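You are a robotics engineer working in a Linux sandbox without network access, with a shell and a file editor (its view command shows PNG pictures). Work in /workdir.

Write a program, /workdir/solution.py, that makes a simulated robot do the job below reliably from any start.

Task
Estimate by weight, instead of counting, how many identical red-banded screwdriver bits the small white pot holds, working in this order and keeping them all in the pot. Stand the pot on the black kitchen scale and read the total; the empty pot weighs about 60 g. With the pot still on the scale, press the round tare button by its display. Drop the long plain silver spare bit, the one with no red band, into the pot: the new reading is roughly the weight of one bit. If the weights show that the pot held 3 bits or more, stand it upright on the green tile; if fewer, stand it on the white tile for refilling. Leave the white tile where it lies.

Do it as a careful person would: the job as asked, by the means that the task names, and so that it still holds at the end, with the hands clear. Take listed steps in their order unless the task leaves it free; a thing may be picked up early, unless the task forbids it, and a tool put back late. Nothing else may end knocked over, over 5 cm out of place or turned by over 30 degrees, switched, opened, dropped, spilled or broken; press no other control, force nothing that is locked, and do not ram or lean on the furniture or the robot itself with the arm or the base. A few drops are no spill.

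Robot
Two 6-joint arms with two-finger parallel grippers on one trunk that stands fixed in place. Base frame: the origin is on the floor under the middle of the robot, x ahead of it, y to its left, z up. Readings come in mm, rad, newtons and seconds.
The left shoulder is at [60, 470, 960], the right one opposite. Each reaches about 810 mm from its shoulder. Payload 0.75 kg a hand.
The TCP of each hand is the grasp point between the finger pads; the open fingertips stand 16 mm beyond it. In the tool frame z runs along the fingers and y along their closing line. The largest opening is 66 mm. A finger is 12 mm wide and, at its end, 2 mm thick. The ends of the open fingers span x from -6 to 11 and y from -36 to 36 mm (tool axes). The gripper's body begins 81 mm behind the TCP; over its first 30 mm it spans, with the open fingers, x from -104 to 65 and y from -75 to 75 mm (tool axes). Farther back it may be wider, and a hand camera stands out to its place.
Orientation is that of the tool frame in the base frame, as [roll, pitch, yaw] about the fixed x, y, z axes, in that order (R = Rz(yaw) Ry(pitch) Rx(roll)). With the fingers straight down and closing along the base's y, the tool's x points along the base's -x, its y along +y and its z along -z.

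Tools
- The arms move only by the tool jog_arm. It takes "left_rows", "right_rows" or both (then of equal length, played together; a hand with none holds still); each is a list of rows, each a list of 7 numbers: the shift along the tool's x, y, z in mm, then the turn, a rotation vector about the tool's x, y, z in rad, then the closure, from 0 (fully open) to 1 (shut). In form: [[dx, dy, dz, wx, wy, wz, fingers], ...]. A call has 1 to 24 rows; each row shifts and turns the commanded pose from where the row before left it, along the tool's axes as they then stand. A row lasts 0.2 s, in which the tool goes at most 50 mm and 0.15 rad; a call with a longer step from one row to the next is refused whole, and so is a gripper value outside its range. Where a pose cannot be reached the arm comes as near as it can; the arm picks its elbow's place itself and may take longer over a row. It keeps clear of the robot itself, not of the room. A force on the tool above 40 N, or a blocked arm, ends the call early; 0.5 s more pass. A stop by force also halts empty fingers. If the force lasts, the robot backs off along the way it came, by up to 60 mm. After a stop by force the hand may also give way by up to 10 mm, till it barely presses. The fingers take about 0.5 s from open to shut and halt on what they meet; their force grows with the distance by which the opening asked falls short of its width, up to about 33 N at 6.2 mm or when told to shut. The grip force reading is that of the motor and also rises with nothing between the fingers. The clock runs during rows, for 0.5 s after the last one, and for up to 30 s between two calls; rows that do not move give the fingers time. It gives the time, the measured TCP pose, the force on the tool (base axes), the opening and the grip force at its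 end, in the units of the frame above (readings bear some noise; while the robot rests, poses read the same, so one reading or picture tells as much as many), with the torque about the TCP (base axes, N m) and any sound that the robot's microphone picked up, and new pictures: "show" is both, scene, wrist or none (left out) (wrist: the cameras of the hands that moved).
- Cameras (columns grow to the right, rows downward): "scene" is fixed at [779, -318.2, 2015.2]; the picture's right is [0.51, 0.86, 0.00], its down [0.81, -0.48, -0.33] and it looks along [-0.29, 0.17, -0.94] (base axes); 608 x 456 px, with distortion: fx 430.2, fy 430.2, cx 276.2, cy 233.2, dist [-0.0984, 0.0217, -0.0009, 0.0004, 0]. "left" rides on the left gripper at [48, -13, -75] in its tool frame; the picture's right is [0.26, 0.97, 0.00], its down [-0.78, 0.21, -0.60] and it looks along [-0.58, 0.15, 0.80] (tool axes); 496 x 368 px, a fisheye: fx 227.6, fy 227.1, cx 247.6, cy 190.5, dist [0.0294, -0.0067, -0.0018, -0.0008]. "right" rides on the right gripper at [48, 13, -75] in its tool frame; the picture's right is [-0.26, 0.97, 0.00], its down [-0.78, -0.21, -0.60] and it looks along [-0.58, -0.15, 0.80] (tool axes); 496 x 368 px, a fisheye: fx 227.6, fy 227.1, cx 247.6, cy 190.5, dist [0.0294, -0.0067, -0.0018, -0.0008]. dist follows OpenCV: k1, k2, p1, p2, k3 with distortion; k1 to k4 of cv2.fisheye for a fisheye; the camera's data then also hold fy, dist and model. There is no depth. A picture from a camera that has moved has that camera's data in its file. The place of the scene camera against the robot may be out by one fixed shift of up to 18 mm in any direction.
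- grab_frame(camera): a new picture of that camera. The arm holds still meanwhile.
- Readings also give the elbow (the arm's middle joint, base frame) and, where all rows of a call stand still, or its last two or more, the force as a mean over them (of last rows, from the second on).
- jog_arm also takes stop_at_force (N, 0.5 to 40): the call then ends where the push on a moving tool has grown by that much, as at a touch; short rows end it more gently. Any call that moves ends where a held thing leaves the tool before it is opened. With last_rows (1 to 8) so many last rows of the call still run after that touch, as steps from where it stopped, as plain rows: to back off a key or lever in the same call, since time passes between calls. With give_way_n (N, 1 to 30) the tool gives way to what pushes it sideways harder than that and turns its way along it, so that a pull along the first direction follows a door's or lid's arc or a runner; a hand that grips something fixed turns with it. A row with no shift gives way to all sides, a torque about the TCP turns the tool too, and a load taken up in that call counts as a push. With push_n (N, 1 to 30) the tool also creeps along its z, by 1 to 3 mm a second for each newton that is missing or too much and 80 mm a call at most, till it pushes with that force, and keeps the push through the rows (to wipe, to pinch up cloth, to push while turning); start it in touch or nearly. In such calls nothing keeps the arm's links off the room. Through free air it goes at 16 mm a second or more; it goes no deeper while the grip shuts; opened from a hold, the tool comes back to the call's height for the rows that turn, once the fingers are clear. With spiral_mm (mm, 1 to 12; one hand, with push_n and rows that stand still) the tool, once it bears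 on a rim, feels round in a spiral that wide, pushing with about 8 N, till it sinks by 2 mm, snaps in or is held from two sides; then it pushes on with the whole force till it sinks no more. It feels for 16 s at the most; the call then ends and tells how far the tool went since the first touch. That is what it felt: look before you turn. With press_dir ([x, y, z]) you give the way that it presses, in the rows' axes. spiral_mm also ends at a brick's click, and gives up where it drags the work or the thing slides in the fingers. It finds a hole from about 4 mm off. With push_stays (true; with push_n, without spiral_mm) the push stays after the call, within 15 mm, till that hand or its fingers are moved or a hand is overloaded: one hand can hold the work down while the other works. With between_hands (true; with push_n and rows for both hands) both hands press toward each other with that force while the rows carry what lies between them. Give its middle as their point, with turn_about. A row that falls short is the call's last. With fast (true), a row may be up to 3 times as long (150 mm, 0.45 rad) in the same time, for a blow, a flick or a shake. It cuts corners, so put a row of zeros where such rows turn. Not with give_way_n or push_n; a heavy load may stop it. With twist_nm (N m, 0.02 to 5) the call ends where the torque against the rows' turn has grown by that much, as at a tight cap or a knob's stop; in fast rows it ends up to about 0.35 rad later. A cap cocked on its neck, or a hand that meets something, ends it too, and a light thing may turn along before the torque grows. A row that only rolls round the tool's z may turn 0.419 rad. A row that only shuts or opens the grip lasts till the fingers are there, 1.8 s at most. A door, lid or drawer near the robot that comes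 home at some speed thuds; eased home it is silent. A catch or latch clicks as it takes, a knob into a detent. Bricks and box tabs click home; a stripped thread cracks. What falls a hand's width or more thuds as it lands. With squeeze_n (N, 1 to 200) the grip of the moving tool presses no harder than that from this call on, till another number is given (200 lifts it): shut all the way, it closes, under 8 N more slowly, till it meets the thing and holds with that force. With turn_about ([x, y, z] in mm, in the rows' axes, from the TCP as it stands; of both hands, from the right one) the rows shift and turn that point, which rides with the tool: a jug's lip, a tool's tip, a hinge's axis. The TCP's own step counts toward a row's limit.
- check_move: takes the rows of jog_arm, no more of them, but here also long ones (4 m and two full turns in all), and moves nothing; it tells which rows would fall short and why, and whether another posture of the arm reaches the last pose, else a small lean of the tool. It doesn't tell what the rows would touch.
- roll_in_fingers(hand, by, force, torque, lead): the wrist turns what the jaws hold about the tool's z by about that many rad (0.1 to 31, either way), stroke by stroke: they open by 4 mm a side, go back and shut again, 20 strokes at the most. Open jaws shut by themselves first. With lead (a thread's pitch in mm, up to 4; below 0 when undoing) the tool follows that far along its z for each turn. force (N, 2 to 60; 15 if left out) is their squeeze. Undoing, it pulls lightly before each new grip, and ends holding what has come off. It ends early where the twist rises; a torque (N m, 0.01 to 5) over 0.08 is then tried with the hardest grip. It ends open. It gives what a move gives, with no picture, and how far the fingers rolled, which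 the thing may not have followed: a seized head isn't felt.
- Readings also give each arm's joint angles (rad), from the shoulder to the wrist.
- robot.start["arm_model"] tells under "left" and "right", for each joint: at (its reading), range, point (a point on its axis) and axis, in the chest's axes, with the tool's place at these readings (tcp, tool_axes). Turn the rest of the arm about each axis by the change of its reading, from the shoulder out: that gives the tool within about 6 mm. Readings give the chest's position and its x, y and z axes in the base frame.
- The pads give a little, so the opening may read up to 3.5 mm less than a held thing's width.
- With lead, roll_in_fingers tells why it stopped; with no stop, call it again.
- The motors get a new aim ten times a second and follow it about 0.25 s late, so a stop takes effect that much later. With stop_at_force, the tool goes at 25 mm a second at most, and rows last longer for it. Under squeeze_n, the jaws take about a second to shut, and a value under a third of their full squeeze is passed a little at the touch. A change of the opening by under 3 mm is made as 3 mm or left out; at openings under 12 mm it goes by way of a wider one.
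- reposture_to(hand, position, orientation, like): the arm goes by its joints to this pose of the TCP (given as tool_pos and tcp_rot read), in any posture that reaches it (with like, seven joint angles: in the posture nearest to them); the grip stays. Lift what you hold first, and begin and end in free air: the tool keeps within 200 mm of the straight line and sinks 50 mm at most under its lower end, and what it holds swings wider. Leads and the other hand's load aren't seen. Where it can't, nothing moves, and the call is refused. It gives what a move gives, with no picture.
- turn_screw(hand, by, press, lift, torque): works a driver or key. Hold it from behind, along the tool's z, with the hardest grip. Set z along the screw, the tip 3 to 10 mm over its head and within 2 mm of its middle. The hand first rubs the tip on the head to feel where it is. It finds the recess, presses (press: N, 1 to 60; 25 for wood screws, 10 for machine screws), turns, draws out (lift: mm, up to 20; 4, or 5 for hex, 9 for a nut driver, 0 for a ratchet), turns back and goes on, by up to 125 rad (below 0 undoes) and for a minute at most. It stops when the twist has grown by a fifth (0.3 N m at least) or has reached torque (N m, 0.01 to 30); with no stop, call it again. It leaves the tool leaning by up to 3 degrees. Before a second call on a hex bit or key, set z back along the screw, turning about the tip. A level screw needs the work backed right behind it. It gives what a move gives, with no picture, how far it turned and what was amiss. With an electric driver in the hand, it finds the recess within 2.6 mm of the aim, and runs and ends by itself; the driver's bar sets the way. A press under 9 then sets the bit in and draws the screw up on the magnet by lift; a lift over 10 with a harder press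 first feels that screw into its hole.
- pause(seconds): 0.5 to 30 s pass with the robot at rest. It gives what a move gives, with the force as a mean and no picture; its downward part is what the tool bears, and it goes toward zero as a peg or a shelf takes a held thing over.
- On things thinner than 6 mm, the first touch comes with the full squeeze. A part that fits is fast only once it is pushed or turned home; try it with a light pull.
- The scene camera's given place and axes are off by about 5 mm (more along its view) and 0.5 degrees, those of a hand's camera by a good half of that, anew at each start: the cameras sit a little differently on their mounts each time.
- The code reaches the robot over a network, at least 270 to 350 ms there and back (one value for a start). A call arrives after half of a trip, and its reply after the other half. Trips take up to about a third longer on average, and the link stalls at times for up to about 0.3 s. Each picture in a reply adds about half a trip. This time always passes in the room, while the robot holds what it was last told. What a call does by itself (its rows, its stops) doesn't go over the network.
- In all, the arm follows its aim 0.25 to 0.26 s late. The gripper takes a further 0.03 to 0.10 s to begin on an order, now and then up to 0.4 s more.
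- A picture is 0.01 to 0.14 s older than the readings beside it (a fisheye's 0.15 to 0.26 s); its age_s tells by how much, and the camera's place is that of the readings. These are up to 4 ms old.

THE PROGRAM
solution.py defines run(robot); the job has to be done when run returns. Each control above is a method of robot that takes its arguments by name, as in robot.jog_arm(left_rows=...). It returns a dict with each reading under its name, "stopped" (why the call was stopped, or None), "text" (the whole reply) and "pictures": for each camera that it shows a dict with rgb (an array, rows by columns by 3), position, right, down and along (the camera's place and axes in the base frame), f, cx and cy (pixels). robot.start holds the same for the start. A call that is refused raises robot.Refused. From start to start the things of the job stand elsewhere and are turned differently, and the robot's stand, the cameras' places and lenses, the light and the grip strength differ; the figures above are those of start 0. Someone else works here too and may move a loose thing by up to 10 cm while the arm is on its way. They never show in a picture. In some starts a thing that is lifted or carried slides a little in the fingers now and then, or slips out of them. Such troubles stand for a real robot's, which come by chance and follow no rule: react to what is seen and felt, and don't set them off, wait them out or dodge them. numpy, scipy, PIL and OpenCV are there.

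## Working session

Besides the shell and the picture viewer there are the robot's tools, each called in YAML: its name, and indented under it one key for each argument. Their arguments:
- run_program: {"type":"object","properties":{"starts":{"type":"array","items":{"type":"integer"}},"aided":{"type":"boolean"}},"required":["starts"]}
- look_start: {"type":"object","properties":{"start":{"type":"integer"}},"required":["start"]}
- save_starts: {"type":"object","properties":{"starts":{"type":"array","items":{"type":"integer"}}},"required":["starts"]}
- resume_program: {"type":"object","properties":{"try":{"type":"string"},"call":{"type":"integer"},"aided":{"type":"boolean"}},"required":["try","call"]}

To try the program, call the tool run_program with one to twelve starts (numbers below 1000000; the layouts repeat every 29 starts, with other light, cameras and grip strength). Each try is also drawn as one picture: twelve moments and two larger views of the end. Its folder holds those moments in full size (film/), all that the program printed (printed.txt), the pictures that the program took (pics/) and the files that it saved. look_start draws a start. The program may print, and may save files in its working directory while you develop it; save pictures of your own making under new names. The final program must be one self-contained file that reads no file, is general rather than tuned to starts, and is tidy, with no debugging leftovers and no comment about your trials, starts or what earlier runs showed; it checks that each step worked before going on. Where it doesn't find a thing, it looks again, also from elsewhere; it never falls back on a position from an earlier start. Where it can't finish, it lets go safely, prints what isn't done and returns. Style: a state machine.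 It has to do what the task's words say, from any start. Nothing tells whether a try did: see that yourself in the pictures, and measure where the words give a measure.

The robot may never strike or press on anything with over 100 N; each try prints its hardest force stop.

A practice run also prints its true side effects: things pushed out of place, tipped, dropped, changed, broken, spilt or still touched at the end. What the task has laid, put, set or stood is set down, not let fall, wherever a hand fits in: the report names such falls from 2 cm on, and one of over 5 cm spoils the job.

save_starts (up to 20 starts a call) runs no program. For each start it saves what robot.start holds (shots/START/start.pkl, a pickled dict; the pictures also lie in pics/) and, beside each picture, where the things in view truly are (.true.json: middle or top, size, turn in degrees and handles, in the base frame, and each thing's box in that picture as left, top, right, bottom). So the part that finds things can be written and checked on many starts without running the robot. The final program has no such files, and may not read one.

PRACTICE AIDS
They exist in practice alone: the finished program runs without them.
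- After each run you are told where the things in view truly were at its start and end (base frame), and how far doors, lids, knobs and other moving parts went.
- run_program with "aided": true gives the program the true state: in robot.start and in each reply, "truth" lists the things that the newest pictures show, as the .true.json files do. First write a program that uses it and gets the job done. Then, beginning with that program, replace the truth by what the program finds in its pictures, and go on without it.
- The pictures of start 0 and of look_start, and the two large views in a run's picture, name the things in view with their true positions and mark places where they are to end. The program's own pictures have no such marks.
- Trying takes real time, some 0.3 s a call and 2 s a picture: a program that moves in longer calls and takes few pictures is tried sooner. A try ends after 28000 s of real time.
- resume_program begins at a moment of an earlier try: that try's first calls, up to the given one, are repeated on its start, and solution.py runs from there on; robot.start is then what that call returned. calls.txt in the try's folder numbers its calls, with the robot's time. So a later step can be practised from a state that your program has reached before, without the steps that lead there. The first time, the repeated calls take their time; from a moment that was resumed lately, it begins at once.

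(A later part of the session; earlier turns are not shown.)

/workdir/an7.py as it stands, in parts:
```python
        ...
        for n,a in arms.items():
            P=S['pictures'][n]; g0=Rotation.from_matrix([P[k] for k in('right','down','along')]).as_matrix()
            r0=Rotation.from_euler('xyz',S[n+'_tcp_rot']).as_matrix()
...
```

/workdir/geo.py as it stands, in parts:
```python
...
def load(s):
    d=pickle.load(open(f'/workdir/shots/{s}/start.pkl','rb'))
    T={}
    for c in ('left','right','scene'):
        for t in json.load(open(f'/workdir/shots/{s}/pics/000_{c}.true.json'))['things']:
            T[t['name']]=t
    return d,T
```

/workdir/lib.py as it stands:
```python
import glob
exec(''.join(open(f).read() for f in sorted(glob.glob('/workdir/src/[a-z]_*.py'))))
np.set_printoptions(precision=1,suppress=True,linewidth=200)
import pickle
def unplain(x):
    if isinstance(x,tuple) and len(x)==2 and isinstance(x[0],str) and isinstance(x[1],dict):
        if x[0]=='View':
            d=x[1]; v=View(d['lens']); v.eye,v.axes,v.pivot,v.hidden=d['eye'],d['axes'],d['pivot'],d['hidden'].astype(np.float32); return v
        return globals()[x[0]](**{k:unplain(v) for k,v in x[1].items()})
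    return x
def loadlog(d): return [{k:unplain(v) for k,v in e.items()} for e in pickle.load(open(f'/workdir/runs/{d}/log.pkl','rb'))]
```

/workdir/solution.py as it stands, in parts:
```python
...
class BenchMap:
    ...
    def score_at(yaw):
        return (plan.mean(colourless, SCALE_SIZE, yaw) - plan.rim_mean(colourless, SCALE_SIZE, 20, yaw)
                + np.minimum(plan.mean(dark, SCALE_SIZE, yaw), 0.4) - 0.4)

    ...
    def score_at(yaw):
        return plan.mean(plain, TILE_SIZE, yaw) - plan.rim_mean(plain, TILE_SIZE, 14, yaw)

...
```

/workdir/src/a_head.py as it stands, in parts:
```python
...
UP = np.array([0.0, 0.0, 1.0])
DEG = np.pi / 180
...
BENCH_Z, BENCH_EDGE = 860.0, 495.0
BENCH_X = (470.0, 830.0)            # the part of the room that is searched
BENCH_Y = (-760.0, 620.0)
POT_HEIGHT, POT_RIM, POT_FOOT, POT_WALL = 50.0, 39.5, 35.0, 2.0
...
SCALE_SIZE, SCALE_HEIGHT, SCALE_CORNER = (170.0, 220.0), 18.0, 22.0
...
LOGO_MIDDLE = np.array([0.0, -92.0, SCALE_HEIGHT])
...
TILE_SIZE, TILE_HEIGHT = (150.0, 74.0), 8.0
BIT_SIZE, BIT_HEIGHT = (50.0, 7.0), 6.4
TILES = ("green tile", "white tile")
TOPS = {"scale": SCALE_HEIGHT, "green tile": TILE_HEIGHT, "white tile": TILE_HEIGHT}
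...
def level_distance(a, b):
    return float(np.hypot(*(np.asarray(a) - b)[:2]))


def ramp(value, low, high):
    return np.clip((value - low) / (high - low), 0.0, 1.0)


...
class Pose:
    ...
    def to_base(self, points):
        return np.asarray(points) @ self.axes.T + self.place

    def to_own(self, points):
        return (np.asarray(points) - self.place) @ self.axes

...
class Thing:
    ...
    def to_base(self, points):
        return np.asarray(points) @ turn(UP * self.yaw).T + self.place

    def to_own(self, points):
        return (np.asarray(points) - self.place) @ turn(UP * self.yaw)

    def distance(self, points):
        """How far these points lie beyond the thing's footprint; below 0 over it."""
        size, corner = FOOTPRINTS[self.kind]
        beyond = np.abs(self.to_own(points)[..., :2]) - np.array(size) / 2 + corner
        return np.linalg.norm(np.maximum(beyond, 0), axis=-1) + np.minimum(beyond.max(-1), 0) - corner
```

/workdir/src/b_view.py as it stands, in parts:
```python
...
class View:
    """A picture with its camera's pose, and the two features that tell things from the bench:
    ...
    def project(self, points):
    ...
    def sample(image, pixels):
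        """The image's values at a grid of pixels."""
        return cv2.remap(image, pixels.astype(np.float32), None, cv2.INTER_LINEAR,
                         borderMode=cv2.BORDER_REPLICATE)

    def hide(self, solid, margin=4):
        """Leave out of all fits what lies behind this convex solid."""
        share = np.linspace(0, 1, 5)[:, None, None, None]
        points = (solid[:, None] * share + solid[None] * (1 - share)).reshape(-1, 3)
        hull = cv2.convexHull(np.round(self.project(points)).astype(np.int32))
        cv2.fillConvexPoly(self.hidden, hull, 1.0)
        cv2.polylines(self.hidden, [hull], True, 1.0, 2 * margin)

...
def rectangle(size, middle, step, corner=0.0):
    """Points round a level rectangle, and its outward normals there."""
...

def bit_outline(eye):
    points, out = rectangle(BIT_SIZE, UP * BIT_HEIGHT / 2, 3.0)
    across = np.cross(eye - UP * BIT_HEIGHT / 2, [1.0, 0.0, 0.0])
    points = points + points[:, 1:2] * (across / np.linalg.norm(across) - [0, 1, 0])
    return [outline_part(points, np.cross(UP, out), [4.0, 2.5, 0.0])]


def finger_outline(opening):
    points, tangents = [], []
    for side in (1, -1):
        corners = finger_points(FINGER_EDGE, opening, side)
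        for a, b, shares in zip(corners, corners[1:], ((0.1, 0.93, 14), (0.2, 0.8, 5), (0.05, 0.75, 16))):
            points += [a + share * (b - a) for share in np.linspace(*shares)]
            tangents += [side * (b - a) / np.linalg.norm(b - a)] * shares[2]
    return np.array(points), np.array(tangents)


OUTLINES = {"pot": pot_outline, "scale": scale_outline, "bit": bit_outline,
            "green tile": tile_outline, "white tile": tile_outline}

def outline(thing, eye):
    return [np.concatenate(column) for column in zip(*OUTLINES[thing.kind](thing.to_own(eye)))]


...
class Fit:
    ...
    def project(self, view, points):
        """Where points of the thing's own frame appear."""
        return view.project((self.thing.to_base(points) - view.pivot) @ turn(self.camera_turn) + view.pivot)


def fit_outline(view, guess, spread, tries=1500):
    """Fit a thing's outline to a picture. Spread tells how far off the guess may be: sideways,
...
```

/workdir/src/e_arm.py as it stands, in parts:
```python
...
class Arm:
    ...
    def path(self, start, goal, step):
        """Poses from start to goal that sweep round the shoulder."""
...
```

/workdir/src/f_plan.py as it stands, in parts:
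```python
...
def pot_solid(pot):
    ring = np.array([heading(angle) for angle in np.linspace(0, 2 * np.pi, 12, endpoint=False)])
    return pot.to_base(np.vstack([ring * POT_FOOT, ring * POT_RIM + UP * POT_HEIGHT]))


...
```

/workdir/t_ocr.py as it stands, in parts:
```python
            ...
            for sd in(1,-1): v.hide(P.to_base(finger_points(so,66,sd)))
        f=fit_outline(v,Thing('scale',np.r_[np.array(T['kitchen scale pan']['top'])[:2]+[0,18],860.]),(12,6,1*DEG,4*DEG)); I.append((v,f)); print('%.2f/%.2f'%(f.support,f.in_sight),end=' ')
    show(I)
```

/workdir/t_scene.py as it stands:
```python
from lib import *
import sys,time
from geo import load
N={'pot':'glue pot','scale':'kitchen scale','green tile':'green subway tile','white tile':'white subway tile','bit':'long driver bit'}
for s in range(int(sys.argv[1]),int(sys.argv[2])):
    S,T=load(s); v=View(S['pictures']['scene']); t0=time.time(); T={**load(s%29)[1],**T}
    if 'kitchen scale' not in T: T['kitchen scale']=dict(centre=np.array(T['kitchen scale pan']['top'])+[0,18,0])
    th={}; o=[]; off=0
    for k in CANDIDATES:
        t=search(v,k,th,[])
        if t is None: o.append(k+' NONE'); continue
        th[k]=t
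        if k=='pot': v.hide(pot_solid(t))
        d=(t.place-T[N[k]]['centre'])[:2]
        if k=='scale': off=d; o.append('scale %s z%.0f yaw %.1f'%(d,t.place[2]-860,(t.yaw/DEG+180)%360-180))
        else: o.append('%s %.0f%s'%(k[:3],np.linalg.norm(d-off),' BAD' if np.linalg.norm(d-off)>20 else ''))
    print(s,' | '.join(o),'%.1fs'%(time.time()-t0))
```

View /tmp/a.png

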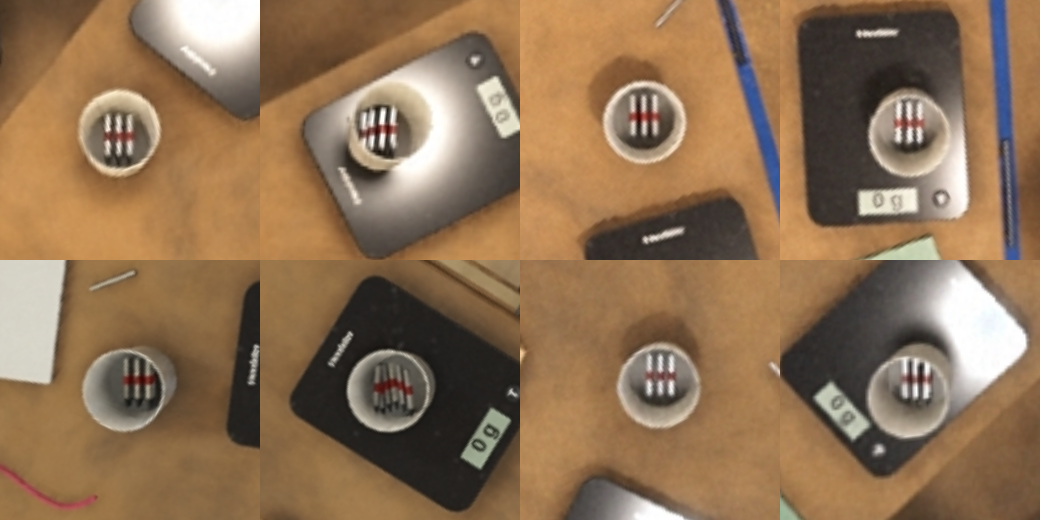

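```bash
cd /workdir && python - <<'EOF'
import re
p='src/b_view.py'; s=open(p).read()
a=s.index('def bit_outline'); b=s.index('def finger_outline')
s=s[:a]+s[b:]
s=s.replace('''OUTLINES = {"pot": pot_outline, "scale": scale_outline, "bit": bit_outline,
            "green tile": tile_outline, "white tile": tile_outline}''','''OUTLINES = {"pot": pot_outline, "scale": scale_outline, "green tile": tile_outline, "white tile": tile_outline}''')
open(p,'w').write(s)
EOF
cat > src/c_search.py <<'EOF'


# ---------------------------------------------------------------------------------------------
# Searching a picture

class BenchMap:
    """A picture redrawn as a plan of the level at one height, with colours set against the usual ones."""

    def __init__(self, view, height, step, x_range=BENCH_X, y_range=BENCH_Y):
        x, y = np.meshgrid(np.arange(*x_range, step), np.arange(*y_range, step))
        self.points, self.step = np.stack([x, y, np.full_like(x, height)], -1), step
        pixels = view.project(self.points)
        self.seen = view.sample(view.hidden, pixels) < 0.1
        redness = np.log(view.sample(view.rgb, pixels) + 20) @ [1.0, -1.0, 0.0]
        self.light, self.pale, self.red = (
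            (feature - np.median(feature[self.seen])) * self.seen if self.seen.any() else 0 * feature
            for feature in (view.sample(view.light, pixels), view.sample(view.pale, pixels), redness))

    def mean(self, image, size, yaw=0.0, offset=(0.0, 0.0), disc=False):
        """For each place: the image's mean over a rectangle or disc laid there."""
        half = int((np.hypot(*size) / 2 + np.hypot(*offset)) / self.step) + 2
        x, y = np.meshgrid(*[np.arange(-half, half + 1) * self.step] * 2)
        u = x * np.cos(yaw) + y * np.sin(yaw) - offset[0]
        v = y * np.cos(yaw) - x * np.sin(yaw) - offset[1]
        beyond = np.hypot(u, v) - size[0] / 2 if disc else np.maximum(abs(u) - size[0] / 2, abs(v) - size[1] / 2)
        kernel = ramp(beyond, self.step / 2, -self.step / 2)
        return cv2.filter2D(image.astype(np.float32), -1, (kernel / kernel.sum()).astype(np.float32),
                            borderType=cv2.BORDER_CONSTANT)

    def rim_mean(self, image, size, width, yaw=0.0, disc=False):
        """For each place: the image's mean over a band round a rectangle or disc laid there."""
        wider = (size[0] + 2 * width, size[1] + 2 * width)
        share = np.prod(size) / np.prod(wider)
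        return (self.mean(image, wider, yaw, disc=disc) - share * self.mean(image, size, yaw, disc=disc)) / (1 - share)

    def peaks(self, score_at, yaws, count, apart):
        """The best places for a thing, as (score, point of the plan, yaw)."""
        scores = np.array([score_at(self, yaw) for yaw in yaws])
        best, found = np.where(self.seen, scores.max(0), -1.0), []
        for _ in range(count):
            row, column = np.unravel_index(best.argmax(), best.shape)
            found.append((best[row, column], self.points[row, column], yaws[scores[:, row, column].argmax()]))
            best[np.linalg.norm(self.points - self.points[row, column], axis=-1) < apart] = -1.0
        return found


def scale_score(plan, yaw):
    dark = ramp(plan.light, -0.25, -0.55)
    colourless = np.maximum(ramp(plan.pale, 0.2, 0.45), dark)
    return (plan.mean(colourless, SCALE_SIZE, yaw) - plan.rim_mean(colourless, SCALE_SIZE, 20, yaw)
            + np.minimum(plan.mean(dark, SCALE_SIZE, yaw), 0.4) - 0.4)


def tile_score(plan, yaw):
    plain = ramp(plan.pale, 0.25, 0.45) * ramp(plan.light, -0.35, -0.1)
    return plan.mean(plain, TILE_SIZE, yaw) - plan.rim_mean(plain, TILE_SIZE, 14, yaw)


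def pot_score(plan, yaw):
    plain = ramp(plan.pale, 0.12, 0.35) * ramp(plan.light, -0.6, -0.3)
    rim, floor = (2 * POT_RIM,) * 2, (POT_RIM,) * 2
    ring = plan.rim_mean(plain, floor, POT_RIM / 2, disc=True)
    bands = ramp(plan.mean(ramp(plan.red, 0.15, 0.4), floor, disc=True), 0.0, 0.06)
    return ring * (1 + 0.5 * bands) - plan.rim_mean(plain, rim, 18, disc=True)


def bit_score(plan, yaw):
    """By how much a ridge of the bit's length is more silvery than all that lies round it."""
    silver = np.clip(plan.pale, -0.1, 0.55) + 0.5 * np.clip(plan.light, -0.6, 0.4)
    length = BIT_SIZE[0]
    parts = [plan.mean(silver, (length / 4, 4), yaw, (share * length, 0)) for share in (-0.375, -0.125, 0.125, 0.375)]
    around = [plan.mean(silver, (length, 4), yaw, (0, side * 9.5)) for side in (1, -1)]
    around += [plan.mean(silver, (12, 6), yaw, (side * (length / 2 + 8), 0)) for side in (1, -1)]
    return 0.7 * np.min(parts, 0) + 0.3 * np.mean(parts, 0) - np.max(around, 0)


@dataclass
class Look:
    """How a kind of thing is looked for."""
    score: object
    level: float                    # the height of what is seen of it, over its foot
    step: float                     # mm a cell of the plan
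    yaws: np.ndarray
    count: int                      # of the candidates that are examined
    apart: float
    enough: float                   # the least support of a fit that is believed


LOOKS = {
    "scale": Look(scale_score, SCALE_HEIGHT, 4.0, np.arange(0, 180, 6) * DEG, 1, 100, 0.7),
    "green tile": Look(tile_score, TILE_HEIGHT, 3.0, np.arange(0, 180, 6) * DEG, 4, 80, 0.7),
    "white tile": Look(tile_score, TILE_HEIGHT, 3.0, np.arange(0, 180, 6) * DEG, 4, 80, 0.7),
    "pot": Look(pot_score, POT_HEIGHT - 5, 3.0, np.zeros(1), 8, 30, 0.5),
    "bit": Look(bit_score, BIT_HEIGHT - 1, 1.5, np.arange(0, 180, 7.5) * DEG, 8, 18, 0.12),
}


def fit_bit(view, guess, spread):
    """Find the bit's ridge near a guess; its score is the fit's support."""
    level, reach = LOOKS["bit"].level, BIT_SIZE[0] / 2 + 15 + 2 * spread[0]
    plan = BenchMap(view, guess.place[2] + level, 0.75, *(guess.place[:2, None] + [-reach, reach]))
    (score, point, yaw), = plan.peaks(bit_score, guess.yaw + np.arange(-12, 13, 2) * DEG, 1, 0)
    return Fit(Thing("bit", point - level * UP, yaw), np.zeros(3), score, plan.seen.mean())


def fit_thing(view, guess, spread, tries=1500):
    return fit_bit(view, guess, spread) if guess.kind == "bit" else fit_outline(view, guess, spread, tries)


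def greenness(view, fit):
    """0 for a white tile and 1 for a green one, judged where the glare is least."""
    along, across = np.meshgrid(np.linspace(-65, 65, 20), np.linspace(-28, 28, 10))
    pixels = fit.project(view, np.stack([along, across, 0 * along + TILE_HEIGHT], -1))
    colours = np.log(view.sample(view.rgb, pixels) + 20)[view.sample(view.hidden, pixels) < 0.1]
    return ramp(np.percentile(colours @ [-0.5, 1.0, -0.5], 85), 0.03, 0.11) if len(colours) else 0.5


def surface_behind(eye, place, things):
    """Where the line of sight to a place of the bench meets the scale, a tile or else the bench."""
    for kind, top in TOPS.items():
        point = place + (eye - place) * top / (eye - place)[2]
        if kind in things and things[kind].distance(point) < 0:
            return point
    return place


def may_lie_there(thing, things):
    if thing.kind == "bit":
        in_pot = "pot" in things and things["pot"].distance(thing.place) < 5
        is_logo = "scale" in things and level_distance(things["scale"].to_base(LOGO_MIDDLE), thing.place) < 16
        on_rim = any(abs(things[kind].distance(thing.place)) < 6 for kind in TOPS if kind in things)
        return thing.place[0] > BENCH_EDGE and not (in_pot or is_logo or on_rim)
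    return thing.kind == "pot" or all(things[kind].distance(thing.place) > 25 for kind in TOPS if kind in things)


def search(view, kind, things, doubted):
    """Find a thing in a picture, given the other things and the finds that a closer look denied."""
    look, found = LOOKS[kind], []
    plan = BenchMap(view, BENCH_Z + look.level, look.step)
    for score, point, yaw in plan.peaks(look.score, look.yaws, look.count, look.apart):
        place = surface_behind(view.eye - look.level * UP, point - look.level * UP, things)
        for guess in [Thing(kind, place, yaw + half_turn) for half_turn in (0, np.pi)[:1 + (kind == "scale")]]:
            if score < 0.1 or not may_lie_there(guess, things):
                continue
            fit = fit_thing(view, guess, (5.0, 2.0, 4 * DEG, 0.0), tries=400)
            doubts = sum(other.kind == kind and level_distance(other.place, fit.thing.place) < 25 for other in doubted)
            rank = fit.support + 0.5 * score - 0.4 * doubts
            if kind in TILES:
                rank += 0.35 * greenness(view, fit) * (1 if kind == "green tile" else -1)
            if fit.support > look.enough and fit.in_sight > 0.5 and doubts < 2 and may_lie_there(fit.thing, things):
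                found.append((rank, fit.thing))
    return max(found, key=lambda option: option[0])[1] if found else None
EOF
cat > t_bit3.py <<'EOF'
from lib import *
from geo import load
import sys,time
N={'pot':'glue pot','scale':'kitchen scale','green tile':'green subway tile','white tile':'white subway tile','bit':'long driver bit'}
def report(tag,v,t,things):
    look=LOOKS['bit']; t0=time.time(); plan=BenchMap(v,BENCH_Z+look.level,look.step); out=[]
    for sc,p,yaw in plan.peaks(look.score,look.yaws,8,18):
        g=Thing('bit',surface_behind(v.eye-look.level*UP,p-look.level*UP,things),yaw)
        if not may_lie_there(g,things) and level_distance(g.place,t.place)>28: continue
        f=fit_bit(v,g,(5,)); d=level_distance(f.thing.place,t.place)
        out.append(('TRUE' if d<28 else '(%d %d)'%tuple(f.thing.place[:2]))+' %.2f/%.2f'%(sc,f.support)+(' d%.0f y%.0f'%(d,((f.thing.yaw-t.yaw)/DEG+90)%180-90) if d<28 else ''))
    print(tag,' | '.join(out[:3]),'%.1fs'%(time.time()-t0))
if sys.argv[1]=='scene':
  for s in range(int(sys.argv[2]),int(sys.argv[3])):
    S,T=load(s); v=View(S['pictures']['scene']); T={**load(s%29)[1],**T}; th={}
    for k in list(LOOKS)[:4]:
        t=search(v,k,th,[])
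        if t: th[k]=t
        else: print('NONE',k)
        if t and k=='pot': v.hide(pot_solid(t))
    b=T[N['bit']]; report(s,v,Thing('bit',np.r_[b['centre'][:2],860.],b['yaw']*DEG),th)
else:
  for d in sys.argv[1:]:
    th={}
    for i,e in enumerate(loadlog(d)):
        if e['tag']!='search' and e['kind']!='bit' and e['true']: th[e['kind']]=e['true']
        if e['kind']=='bit' and e['view'].lens['model']=='fisheye':
            v=e['view']; p=v.project(e['true'].to_base([[0,0,3.]]))[0]; H,W=v.light.shape
            vis=0<p[0]<W and 0<p[1]<H and not v.hidden[int(p[1]),int(p[0])]
            report('%s %d %s d%.0f %s'%(d[-1],i,e['tag'][:6],np.linalg.norm(v.eye-e['true'].place),'vis' if vis else 'HID'),v,e['true'],th)
EOF
(python t_bit3.py scene 0 40 > /tmp/o1 &  python t_bit3.py 007_start0 007_start1 007_start2 007_start4 > /tmp/o2; wait); cat /tmp/o1 /tmp/o2
```

```text
0 TRUE 0.28/0.29 d13 y-1 | (661 613) 0.22/0.01 | (572 640) 0.19/0.01 5.5s
1 TRUE 0.29/0.30 d12 y-1 | (827 131) 0.23/0.03 | (856 -3) 0.22/0.02 3.8s
2 TRUE 0.36/0.37 d6 y-1 | (834 5) 0.20/0.03 | (825 -155) 0.18/0.01 2.7s
3 TRUE 0.38/0.40 d22 y-0 3.2s
4 TRUE 0.46/0.48 d12 y0 | (823 -45) 0.19/0.03 | (845 -231) 0.17/0.01 4.9s
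5 TRUE 0.25/0.26 d7 y0 2.4s
6 TRUE 0.54/0.55 d9 y1 | (855 -69) 0.20/0.03 | (820 -47) 0.18/0.03 5.5s
7 TRUE 0.42/0.43 d2 y0 | (855 -16) 0.20/0.02 | (832 164) 0.18/0.03 3.5s
8 TRUE 0.37/0.40 d10 y1 | (499 204) 0.18/0.19 | (499 240) 0.15/0.18 2.9s
9 TRUE 0.45/0.47 d13 y0 | (819 -94) 0.20/0.02 | (822 60) 0.19/0.04 3.5s
10 TRUE 0.26/0.28 d11 y0 | (833 0) 0.19/0.03 | (828 495) 0.18/0.09 4.1s
11 TRUE 0.23/0.24 d12 y0 | (861 66) 0.20/0.05 | (796 493) 0.20/0.22 4.8s
12 TRUE 0.20/0.20 d26 y-12 | (567 -627) 0.18/0.20 2.7s
13 TRUE 0.33/0.34 d8 y2 | (855 34) 0.25/0.03 | (823 54) 0.22/0.03 3.7s
14 TRUE 0.23/0.26 d8 y-0 | (819 27) 0.19/0.03 | (858 75) 0.19/0.04 3.1s
15 TRUE 0.32/0.33 d7 y-0 | (865 -60) 0.24/0.03 | (857 -224) 0.20/0.02 3.3s
16 TRUE 0.26/0.26 d19 y0 | (817 468) 0.18/0.14 3.1s
17 TRUE 0.24/0.28 d24 y-58 | TRUE 0.24/0.24 d10 y5 | (500 -765) 0.23/0.23 4.0s
18 TRUE 0.42/0.44 d8 y-2 | (864 -30) 0.22/0.04 | (858 -183) 0.15/0.01 3.2s
19 TRUE 0.27/0.28 d14 y1 | (549 -748) 0.18/0.14 2.8s
20 TRUE 0.26/0.27 d21 y-2 | (809 -117) 0.13/0.14 | (808 -129) 0.12/0.17 3.4s
21 TRUE 0.29/0.30 d3 y0 | (859 150) 0.18/0.03 | (822 135) 0.18/0.03 3.0s
22 TRUE 0.22/0.24 d3 y-1 | (627 -31) 0.13/0.08 | (804 482) 0.13/0.13 2.9s
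23 TRUE 0.29/0.30 d15 y-0 | (500 -787) 0.18/0.01 2.7s
24 TRUE 0.24/0.26 d10 y-0 | (845 -144) 0.14/0.01 | (852 2) 0.13/0.03 3.8s
25 TRUE 0.27/0.30 d9 y-0 | (831 -30) 0.20/0.03 | (826 -186) 0.19/0.02 3.7s
26 TRUE 0.46/0.48 d5 y1 | (826 -43) 0.22/0.04 | (855 -228) 0.17/0.02 3.1s
27 TRUE 0.33/0.34 d11 y-0 | (788 224) 0.28/0.30 | (828 48) 0.21/0.03 3.7s
28 TRUE 0.36/0.37 d11 y-2 | (828 -31) 0.21/0.04 | (827 -31) 0.19/0.03 3.8s
29 TRUE 0.30/0.30 d14 y1 | (569 -478) 0.13/0.13 | (834 90) 0.11/0.02 4.1s
30 TRUE 0.25/0.26 d14 y-1 | (838 9) 0.11/0.01 2.6s
31 TRUE 0.37/0.37 d8 y1 | (857 -9) 0.24/0.04 | (825 12) 0.23/0.04 3.8s
32 TRUE 0.30/0.32 d9 y-0 | (636 73) 0.13/0.10 | (636 73) 0.13/0.11 3.4s
33 TRUE 0.26/0.28 d3 y2 | (862 -54) 0.23/0.04 | (828 -39) 0.21/0.04 5.4s
34 TRUE 0.36/0.37 d21 y0 | (503 238) 0.19/0.19 | (502 279) 0.19/0.19 3.6s
35 TRUE 0.58/0.59 d4 y-1 | (824 -39) 0.24/0.03 | (859 -57) 0.24/0.04 5.2s
36 TRUE 0.32/0.33 d10 y0 | (848 133) 0.15/0.04 | (819 145) 0.14/0.03 4.7s
37 (498 -348) 0.18/0.21 | TRUE 0.15/0.15 d15 y4 3.0s
38 TRUE 0.38/0.40 d6 y4 | (860 51) 0.20/0.04 | (828 66) 0.19/0.03 3.7s
39 TRUE 0.25/0.26 d9 y2 | (816 -136) 0.17/0.02 | (820 21) 0.15/0.03 3.7s
0 25 grip_b d190 vis TRUE 0.52/0.58 d11 y-4 | (572 41) 0.20/0.35 | (680 213) 0.19/0.18 4.1s
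0 41 grip_b d194 vis TRUE 0.55/0.62 d11 y-4 | (675 210) 0.30/0.32 | (477 -83) 0.23/0.21 3.7s
0 77 search d296 vis (543 -247) 0.44/0.48 | (854 -1) 0.31/0.02 | (478 -318) 0.14/0.23 3.2s
0 78 grip_b d213 vis TRUE 0.42/0.45 d18 y1 | (636 1) 0.19/0.20 | (707 -384) 0.19/0.21 3.7s
0 79 grip_b d180 HID (651 -365) 0.21/0.22 | (549 214) 0.17/0.24 | (658 138) 0.17/0.06 3.2s
1 18 grip_b d182 vis TRUE 0.44/0.51 d1 y-1 3.3s
1 21 grip_b d509 vis (496 -168) 0.23/0.38 3.2s
1 24 grip_b d184 vis TRUE 0.45/0.50 d1 y-1 3.2s
1 27 grip_b d505 vis (495 -198) 0.24/0.31 3.2s
1 30 search d267 vis TRUE 0.45/0.48 d1 y-1 | (545 -129) 0.16/0.15 | (666 -585) 0.11/0.12 3.8s
1 31 search d318 vis TRUE 0.57/0.65 d2 y-1 | (593 -580) 0.19/0.22 | (741 -612) 0.16/0.10 3.7s
1 32 search d240 HID (573 140) 0.33/0.36 | (498 -98) 0.26/0.29 | (498 -100) 0.18/0.31 3.8s
1 33 grip_b d249 HID (831 553) 0.20/0.05 | (831 574) 0.16/0.04 | (686 168) 0.11/0.11 2.7s
1 36 search d266 vis TRUE 0.36/0.39 d4 y-1 | (669 -448) 0.21/0.07 | (663 -443) 0.20/0.13 3.8s
1 37 grip_b d264 HID (618 -449) 0.12/0.01 | (677 168) 0.11/0.01 | (645 -447) 0.08/0.01 4.3s
1 38 grip_b d249 HID (667 -134) 0.37/0.18 | (615 -87) 0.11/0.10 | (690 -467) 0.11/0.02 3.3s
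1 41 search d267 vis (590 127) 0.45/0.17 | TRUE 0.39/0.42 d3 y-1 | (489 -564) 0.15/0.21 3.0s
1 42 grip_b d273 HID (833 575) 0.16/0.04 | (834 564) 0.16/0.03 2.5s
1 43 grip_b d276 HID (756 -19) 0.31/0.35 | (709 -34) 0.15/0.26 | (564 147) 0.14/0.18 3.4s
2 16 grip_b d178 vis TRUE 0.45/0.49 d2 y-1 | (551 -802) 0.10/0.02 | TRUE 0.07/0.49 d2 y0 4.3s
2 19 grip_b d177 vis TRUE 0.45/0.48 d3 y1 | (551 -804) 0.12/0.03 | TRUE 0.08/0.49 d3 y0 4.2s
2 22 search d273 vis TRUE 0.41/0.46 d2 y-1 | (648 -440) 0.33/0.37 | (619 -45) 0.21/0.11 3.6s
2 23 grip_b d386 HID (565 -51) 0.15/0.09 | (553 -172) 0.15/0.16 | (558 -52) 0.10/0.09 3.5s
2 26 search d271 vis TRUE 0.39/0.42 d2 y-1 | (673 -234) 0.28/0.31 | (644 -768) 0.14/0.10 3.1s
2 27 search d291 vis TRUE 0.51/0.56 d2 y-1 | (618 -759) 0.29/0.02 | (566 -759) 0.23/0.03 3.6s
2 28 search d273 HID (639 494) 0.27/0.02 | (661 -457) 0.23/0.27 | (647 -441) 0.22/0.24 3.9s
2 30 search d563 HID (545 -211) 0.24/0.27 2.6s
2 31 grip_b d215 vis TRUE 0.35/0.49 d4 y-1 | (612 -58) 0.15/0.14 | (634 -235) 0.14/0.23 3.3s
2 34 search d265 vis TRUE 0.39/0.42 d3 y-1 | (829 -757) 0.13/0.15 2.7s
2 35 grip_b d594 vis TRUE 0.23/0.24 d14 y3 3.2s
2 36 grip_b d581 vis (667 181) 0.27/0.32 | TRUE 0.17/0.18 d21 y5 3.4s
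2 39 search d276 vis TRUE 0.40/0.46 d2 y-1 | (649 -439) 0.34/0.40 | (539 -792) 0.22/0.05 3.8s
2 40 search d275 HID (553 -772) 0.29/0.04 | (496 -701) 0.23/0.03 3.8s
2 41 search d300 vis TRUE 0.53/0.54 d1 y-1 | TRUE 0.13/0.46 d2 y4 | (802 198) 0.11/0.09 5.0s
2 42 search d595 HID  3.3s
2 43 search d720 HID (825 399) 0.20/0.04 | (826 487) 0.19/0.05 | (826 487) 0.17/0.05 4.4s
2 44 grip_b d645 vis  2.7s
2 45 grip_b d639 vis  2.3s
2 48 search d270 vis TRUE 0.42/0.43 d1 y-1 | (674 -233) 0.21/0.26 | (651 -770) 0.15/0.09 2.9s
2 49 search d284 vis TRUE 0.54/0.56 d3 y-1 | (624 -780) 0.27/0.02 | (533 -751) 0.24/0.04 4.3s
2 50 search d271 HID (642 -441) 0.23/0.23 | (660 -459) 0.22/0.24 | (677 -175) 0.22/0.17 5.2s
2 51 search d562 HID  3.6s
2 52 grip_b d207 HID (675 245) 0.17/0.16 | (671 225) 0.17/0.17 | (676 240) 0.16/0.18 4.0s
4 19 grip_b d182 vis TRUE 0.47/0.50 d1 y0 | (729 -563) 0.14/0.15 | (711 -543) 0.12/0.12 4.4s
4 25 grip_b d184 vis TRUE 0.41/0.44 d2 y0 | (501 -579) 0.17/0.19 | (500 -509) 0.16/0.22 4.0s
4 31 search d270 vis TRUE 0.34/0.36 d3 y0 2.8s
4 32 grip_b d253 vis TRUE 0.44/0.45 d3 y2 | (809 265) 0.18/0.16 | (812 271) 0.13/0.15 4.0s
4 33 grip_b d234 HID (669 -161) 0.22/0.13 | (851 207) 0.19/0.06 | (621 -111) 0.16/0.08 3.8s
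4 39 search d269 vis TRUE 0.37/0.38 d2 y0 2.7s
4 40 search d305 vis TRUE 0.53/0.56 d2 y0 | (479 -558) 0.13/0.24 2.8s
4 41 grip_b d267 HID  2.4s
4 47 search d266 vis TRUE 0.40/0.43 d3 y0 | (540 -141) 0.18/0.18 | (681 -152) 0.11/0.12 3.0s
4 48 grip_b d231 HID (803 260) 0.21/0.22 | (662 -162) 0.15/0.20 3.0s
4 54 search d271 vis TRUE 0.34/0.35 d2 y0 2.5s
4 55 grip_b d258 vis  2.5s
4 61 search d266 vis TRUE 0.37/0.39 d2 y0 2.9s
4 62 search d308 vis TRUE 0.54/0.57 d3 y0 | (478 -563) 0.15/0.21 3.3s
4 63 grip_b d267 HID  3.0s
4 64 grip_b d245 HID  3.0s
```

```bash
cd /workdir && cat > t_edge.py <<'EOF'
from lib import *
from geo import load
from PIL import Image,ImageDraw
ims=[]
def crop(v,c,tag):
    y,x=np.meshgrid(np.arange(c[1]-65,c[1]+65,.5),np.arange(450,580,.5))
    im=Image.fromarray(v.sample(v.rgb,v.project(np.stack([x,y,0*x+860],-1))).astype(np.uint8)); d=ImageDraw.Draw(im)
    for xx in(480,490,500,510): d.line([(0,(xx-450)*2),(12,(xx-450)*2)],fill=(0,255,0) if xx==500 else (0,0,255))
    d.text((20,2),tag,fill=(0,255,0)); ims.append(np.array(im))
for s in (11,12,17,37):
    S,T=load(s); v=View(S['pictures']['scene']); T={**load(s%29)[1],**T}
    sc=search(v,'scale',{},[]); 
    if 'kitchen scale' in T: v.eye=v.eye-np.r_[(sc.place-T['kitchen scale']['centre'])[:2],0]
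    crop(v,T['long driver bit']['centre'],str(s)); print(s,T.get('kitchen scale',{}).get('centre'),T['long driver bit']['centre'])
for d,i in (('007_start0',25),('007_start1',30),('007_start2',22),('007_start4',31)):
    e=loadlog(d)[i]; crop(e['view'],e['true'].place,d)
Image.fromarray(np.vstack([np.hstack(ims[i:i+4]) for i in range(0,len(ims),4)])).save('/tmp/a.png')
print([load(s)[1].get('kitchen scale',{}).get('centre') for s in range(29,40)])
EOF
python t_edge.py
```

```text
11 [620.0, -119.0, 869.0] [521.0, -347.0, 863.0]
12 [620.0, -75.0, 869.0] [523.0, -393.0, 863.0]
17 [620.0, -67.0, 869.0] [523.0, -419.0, 863.0]
37 [620.0, -42.0, 869.0] [512.0, -308.0, 863.0]
[[620.0, 133.0, 869.0], [620.0, -36.0, 869.0], [620.0, -132.0, 869.0], [620.0, -23.0, 869.0], [620.0, -60.0, 869.0], [620.0, -97.0, 869.0], [620.0, -65.0, 869.0], [620.0, 132.0, 869.0], [620.0, -42.0, 869.0], [620.0, -80.0, 869.0], None]
```

View /tmp/a.png

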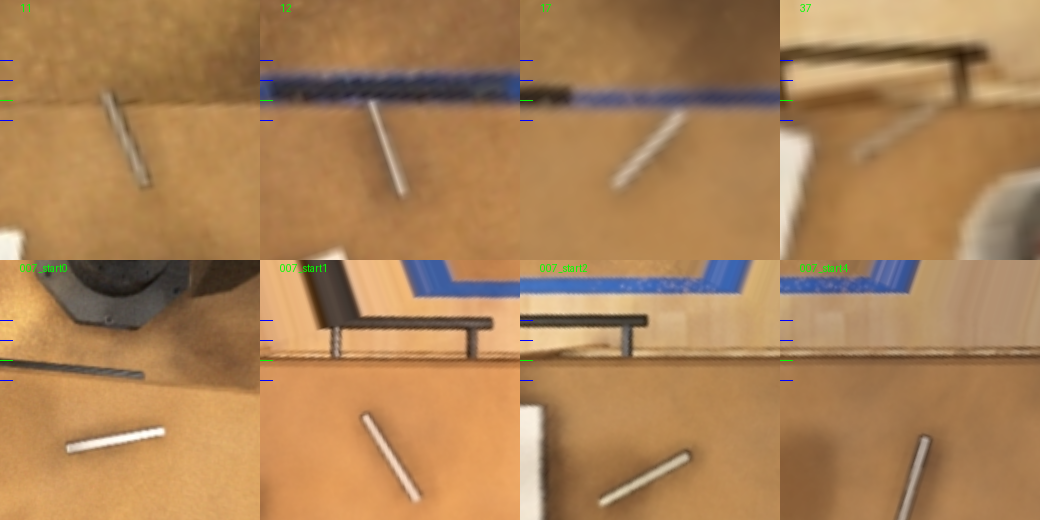

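```bash
cd /workdir && python - <<'EOF'
from lib import *
from geo import load
for d in ('007_start0','007_start1','007_start2','007_start4'):
    for e in loadlog(d):
        if e['tag']=='take_over': print(d,'guess yaw %.1f fit %.1f true %.1f'%(e['guess'].yaw/DEG,e['fit'].thing.yaw/DEG,e['true'].yaw/DEG),e['fit'].support,e['fit'].in_sight,e['fit'].camera_turn/DEG)
print(sorted(set(round(load(s)[1]['kitchen scale']['yaw']) for s in range(29) if 'kitchen scale' in load(s)[1])))
EOF
head -8 runs/007_start0/printed.txt; (python t_scene.py 0 1 2>&1 | tail -2)
```

```text
007_start0 guess yaw 0.3 fit 0.4 true 0.0 0.8094690433681107 1.0 [ 4.4  3.5 -4.5]
007_start0 guess yaw 0.1 fit 0.1 true 0.0 0.9772932852049349 0.79375 [ 2.1 -3.6 -1.9]
007_start1 guess yaw 0.3 fit 0.2 true 0.0 0.9996786669035854 0.9615384615384616 [ 0.1 -0.4  2.3]
007_start1 guess yaw -0.0 fit -0.0 true 0.0 0.9455744253906969 0.9140625 [0.4 1.6 0.8]
007_start2 guess yaw 0.1 fit 0.1 true 0.0 1.0 0.8625 [ 0.9 -0.7 -0.2]
007_start2 guess yaw 0.1 fit -0.0 true 0.0 0.9387812193139012 0.7830188679245284 [-2.5  2.   2.9]
007_start4 guess yaw 0.0 fit 0.0 true 0.0 0.9998141146383945 0.8625 [ 0.3  0.8 -0.2]
007_start4 guess yaw 0.0 fit -0.0 true 0.0 0.9843166161644447 0.7795275590551181 [-2.5 -2.1  0.5]
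[-180, 180]
  SEARCH scale [611.9 124.3 860.6] [620. 133. 860.]
  SEARCH green tile [622.3 400.4 860. ] [632. 408. 860.]
  SEARCH white tile [ 617.2 -383.9  860.8] [ 624. -375.  860.]
  SEARCH pot [598.2 -78.2 860.2] [608. -70. 860.]
  SEARCH bit [ 523.  -229.3  860.1] [ 532. -221.  859.]
       r move [537.1  52.5 980.4] err [-1.5  0.1 -0.5] el 0.91 tilt 52 F 29 w 66.1
  FIT take_over scale sup 0.81 1.00 step [ 2.2 11.3 -1.5] cam [ 4.4  3.5 -4.5] true [-5.9  2.6 -0.9] tilt 0
       r move [534.8 -78.5 980.8] err [1.8 0.6 2. ] el 1.13 tilt 35 F 20 w 66.1
             ^^^^^^^^^^
NameError: name 'CANDIDATES' is not defined
```

```bash
cd /workdir && cat > show.py <<'EOF'
from lib import *
from PIL import Image,ImageDraw
import sys
def overlay(e,sc=2):
    v=e['view']; f=e['fit']; im=Image.fromarray((v.rgb*(1-.4*v.hidden[...,None])).astype(np.uint8)).resize((int(v.rgb.shape[1]*sc),int(v.rgb.shape[0]*sc)),Image.BICUBIC); d=ImageDraw.Draw(im)
    pts=outline(f.thing,v.eye)[0] if e['kind']!='bit' else np.array([[x,y,5.4] for x in(-25,0,25) for y in(-5,5)])
    for x,y in (f.project(v,pts)+.5)*sc: d.ellipse([x-1,y-1,x+1,y+1],fill=(0,255,0))
    d.text((4,4),'%s %s %.2f %.2f'%(e['tag'],e['kind'],f.support,f.in_sight),fill=(255,255,0))
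    return np.array(im)
if __name__=='__main__':
    L=loadlog(sys.argv[1]); sc=float(sys.argv[2]); cols=int(sys.argv[3]); ims=[overlay(L[int(i)],sc) for i in sys.argv[4:]]
    while len(ims)%cols: ims.append(ims[0]*0)
    Image.fromarray(np.vstack([np.hstack(ims[i:i+cols]) for i in range(0,len(ims),cols)])).save('/tmp/a.png')
EOF
python - <<'EOF'
import sys; sys.path.insert(0,'/workdir')
from lib import *
print([(i,e['tag'],e['kind']) for i,e in enumerate(loadlog('007_start0'))][:26])
EOF
python show.py 007_start0 1.5 2 2 10 25 11
```

```text
[(0, 'search', 'pot'), (1, 'search', 'bit'), (2, 'take_over', 'scale'), (3, 'grip_pot', 'pot'), (4, 'grip_pot', 'pot'), (5, 'grip_pot', 'pot'), (6, 'bring_pot', 'pot'), (7, 'bring_pot', 'pot'), (8, 'carry_pot', 'scale'), (9, 'carry_pot', 'pot'), (10, 'carry_pot', 'scale'), (11, 'take_over', 'scale'), (12, 'grip_pot', 'pot'), (13, 'grip_pot', 'pot'), (14, 'grip_pot', 'pot'), (15, 'bring_pot', 'pot'), (16, 'bring_pot', 'pot'), (17, 'carry_pot', 'scale'), (18, 'carry_pot', 'pot'), (19, 'carry_pot', 'scale'), (20, 'read_scale', 'scale'), (21, 'read_scale', 'scale'), (22, 'press_button', 'scale'), (23, 'read_scale', 'scale'), (24, 'read_scale', 'scale'), (25, 'grip_bit', 'bit')]
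```

View /tmp/a.png

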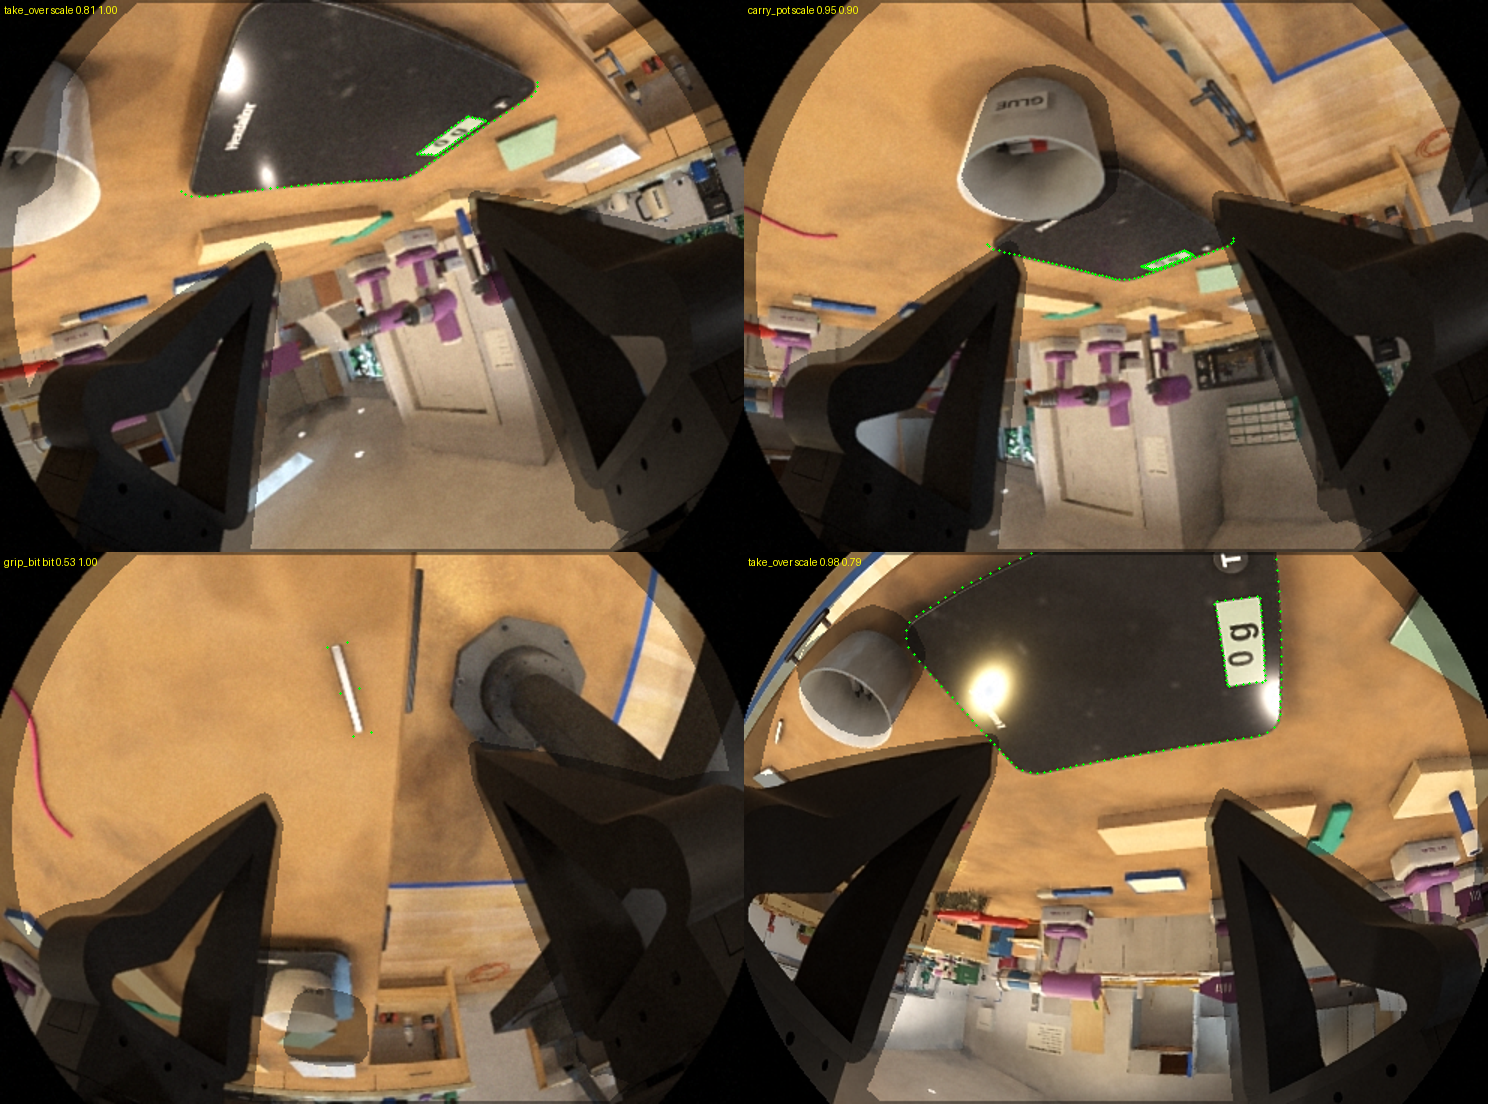

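```bash
cd /workdir && cat > an8.py <<'EOF'
from lib import *
from PIL import Image
rows=[]
for d in ('007_start0','007_start1','007_start2','007_start4'):
    for i,e in enumerate(loadlog(d)):
        if e['kind']!='scale' or e['tag'] not in('take_over','carry_pot','press_button') or e['fit'].support<.9 or i>24: continue
        v=e['view']; f=e['fit']; eye=f.thing.to_own(v.eye)
        pts,out=rectangle(SCALE_SIZE,UP*0,2.0,SCALE_CORNER)
        ratio=((eye-pts)*out).sum(1)/(eye[2]-18)
        zs=np.arange(26,-14,-.5)
        px=f.project(v,pts[None]+zs[:,None,None]*UP)
        ok=(ratio>.3)&(v.sample(v.hidden,px).max(0)<.1)
        if ok.sum()<15: continue
        img=v.sample(v.rgb,px)[:,ok]; L=v.sample(v.light,px)[:,ok]; P=v.sample(v.pale,px)[:,ok]
        g=np.diff(L,axis=0); gp=-np.diff(P,axis=0)
        print(d,i,e['tag'],ok.sum(),'ratio %.1f'%ratio[ok].mean(),'light edge z',np.percentile(zs[g.argmax(0)],[25,50,75]),'pale edge z',np.percentile(zs[gp.argmax(0)],[25,50,75]))
        r=np.zeros((len(zs)+4,260,3),np.uint8); r[:len(zs),:min(260,img.shape[1])]=img[:,:260]; rows.append(r)
while len(rows)%3: rows.append(rows[0]*0)
Image.fromarray(np.vstack([np.hstack(rows[i:i+3]) for i in range(0,len(rows),3)])).resize((1170,int(84*len(rows)/3*1.5))).save('/tmp/a.png')
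EOF
python an8.py
```

```text
007_start0 10 carry_pot 67 ratio 0.8 light edge z [4.5 6.  7.2] pale edge z [17.  17.5 18.5]
007_start1 8 carry_pot 38 ratio 0.4 light edge z [ 7.   8.5 24. ] pale edge z [19.  19.5 20. ]
007_start1 10 carry_pot 58 ratio 0.5 light edge z [ 6.5 23.  24. ] pale edge z [17.5 18.  18.5]
007_start1 11 take_over 53 ratio 0.4 light edge z [11. 16. 26.] pale edge z [19.5 20.5 21. ]
007_start2 13 press_button 66 ratio 0.6 light edge z [10.6 21.5 22. ] pale edge z [17.5 18.  18. ]
007_start4 8 carry_pot 40 ratio 0.4 light edge z [ 8.   9.5 25.5] pale edge z [20.  20.  20.5]
007_start4 10 carry_pot 49 ratio 0.4 light edge z [ 7.  23.5 25. ] pale edge z [18.  18.5 19. ]
007_start4 11 take_over 42 ratio 0.5 light edge z [ 9.  10.5 25. ] pale edge z [19.5 20.  20.5]
```

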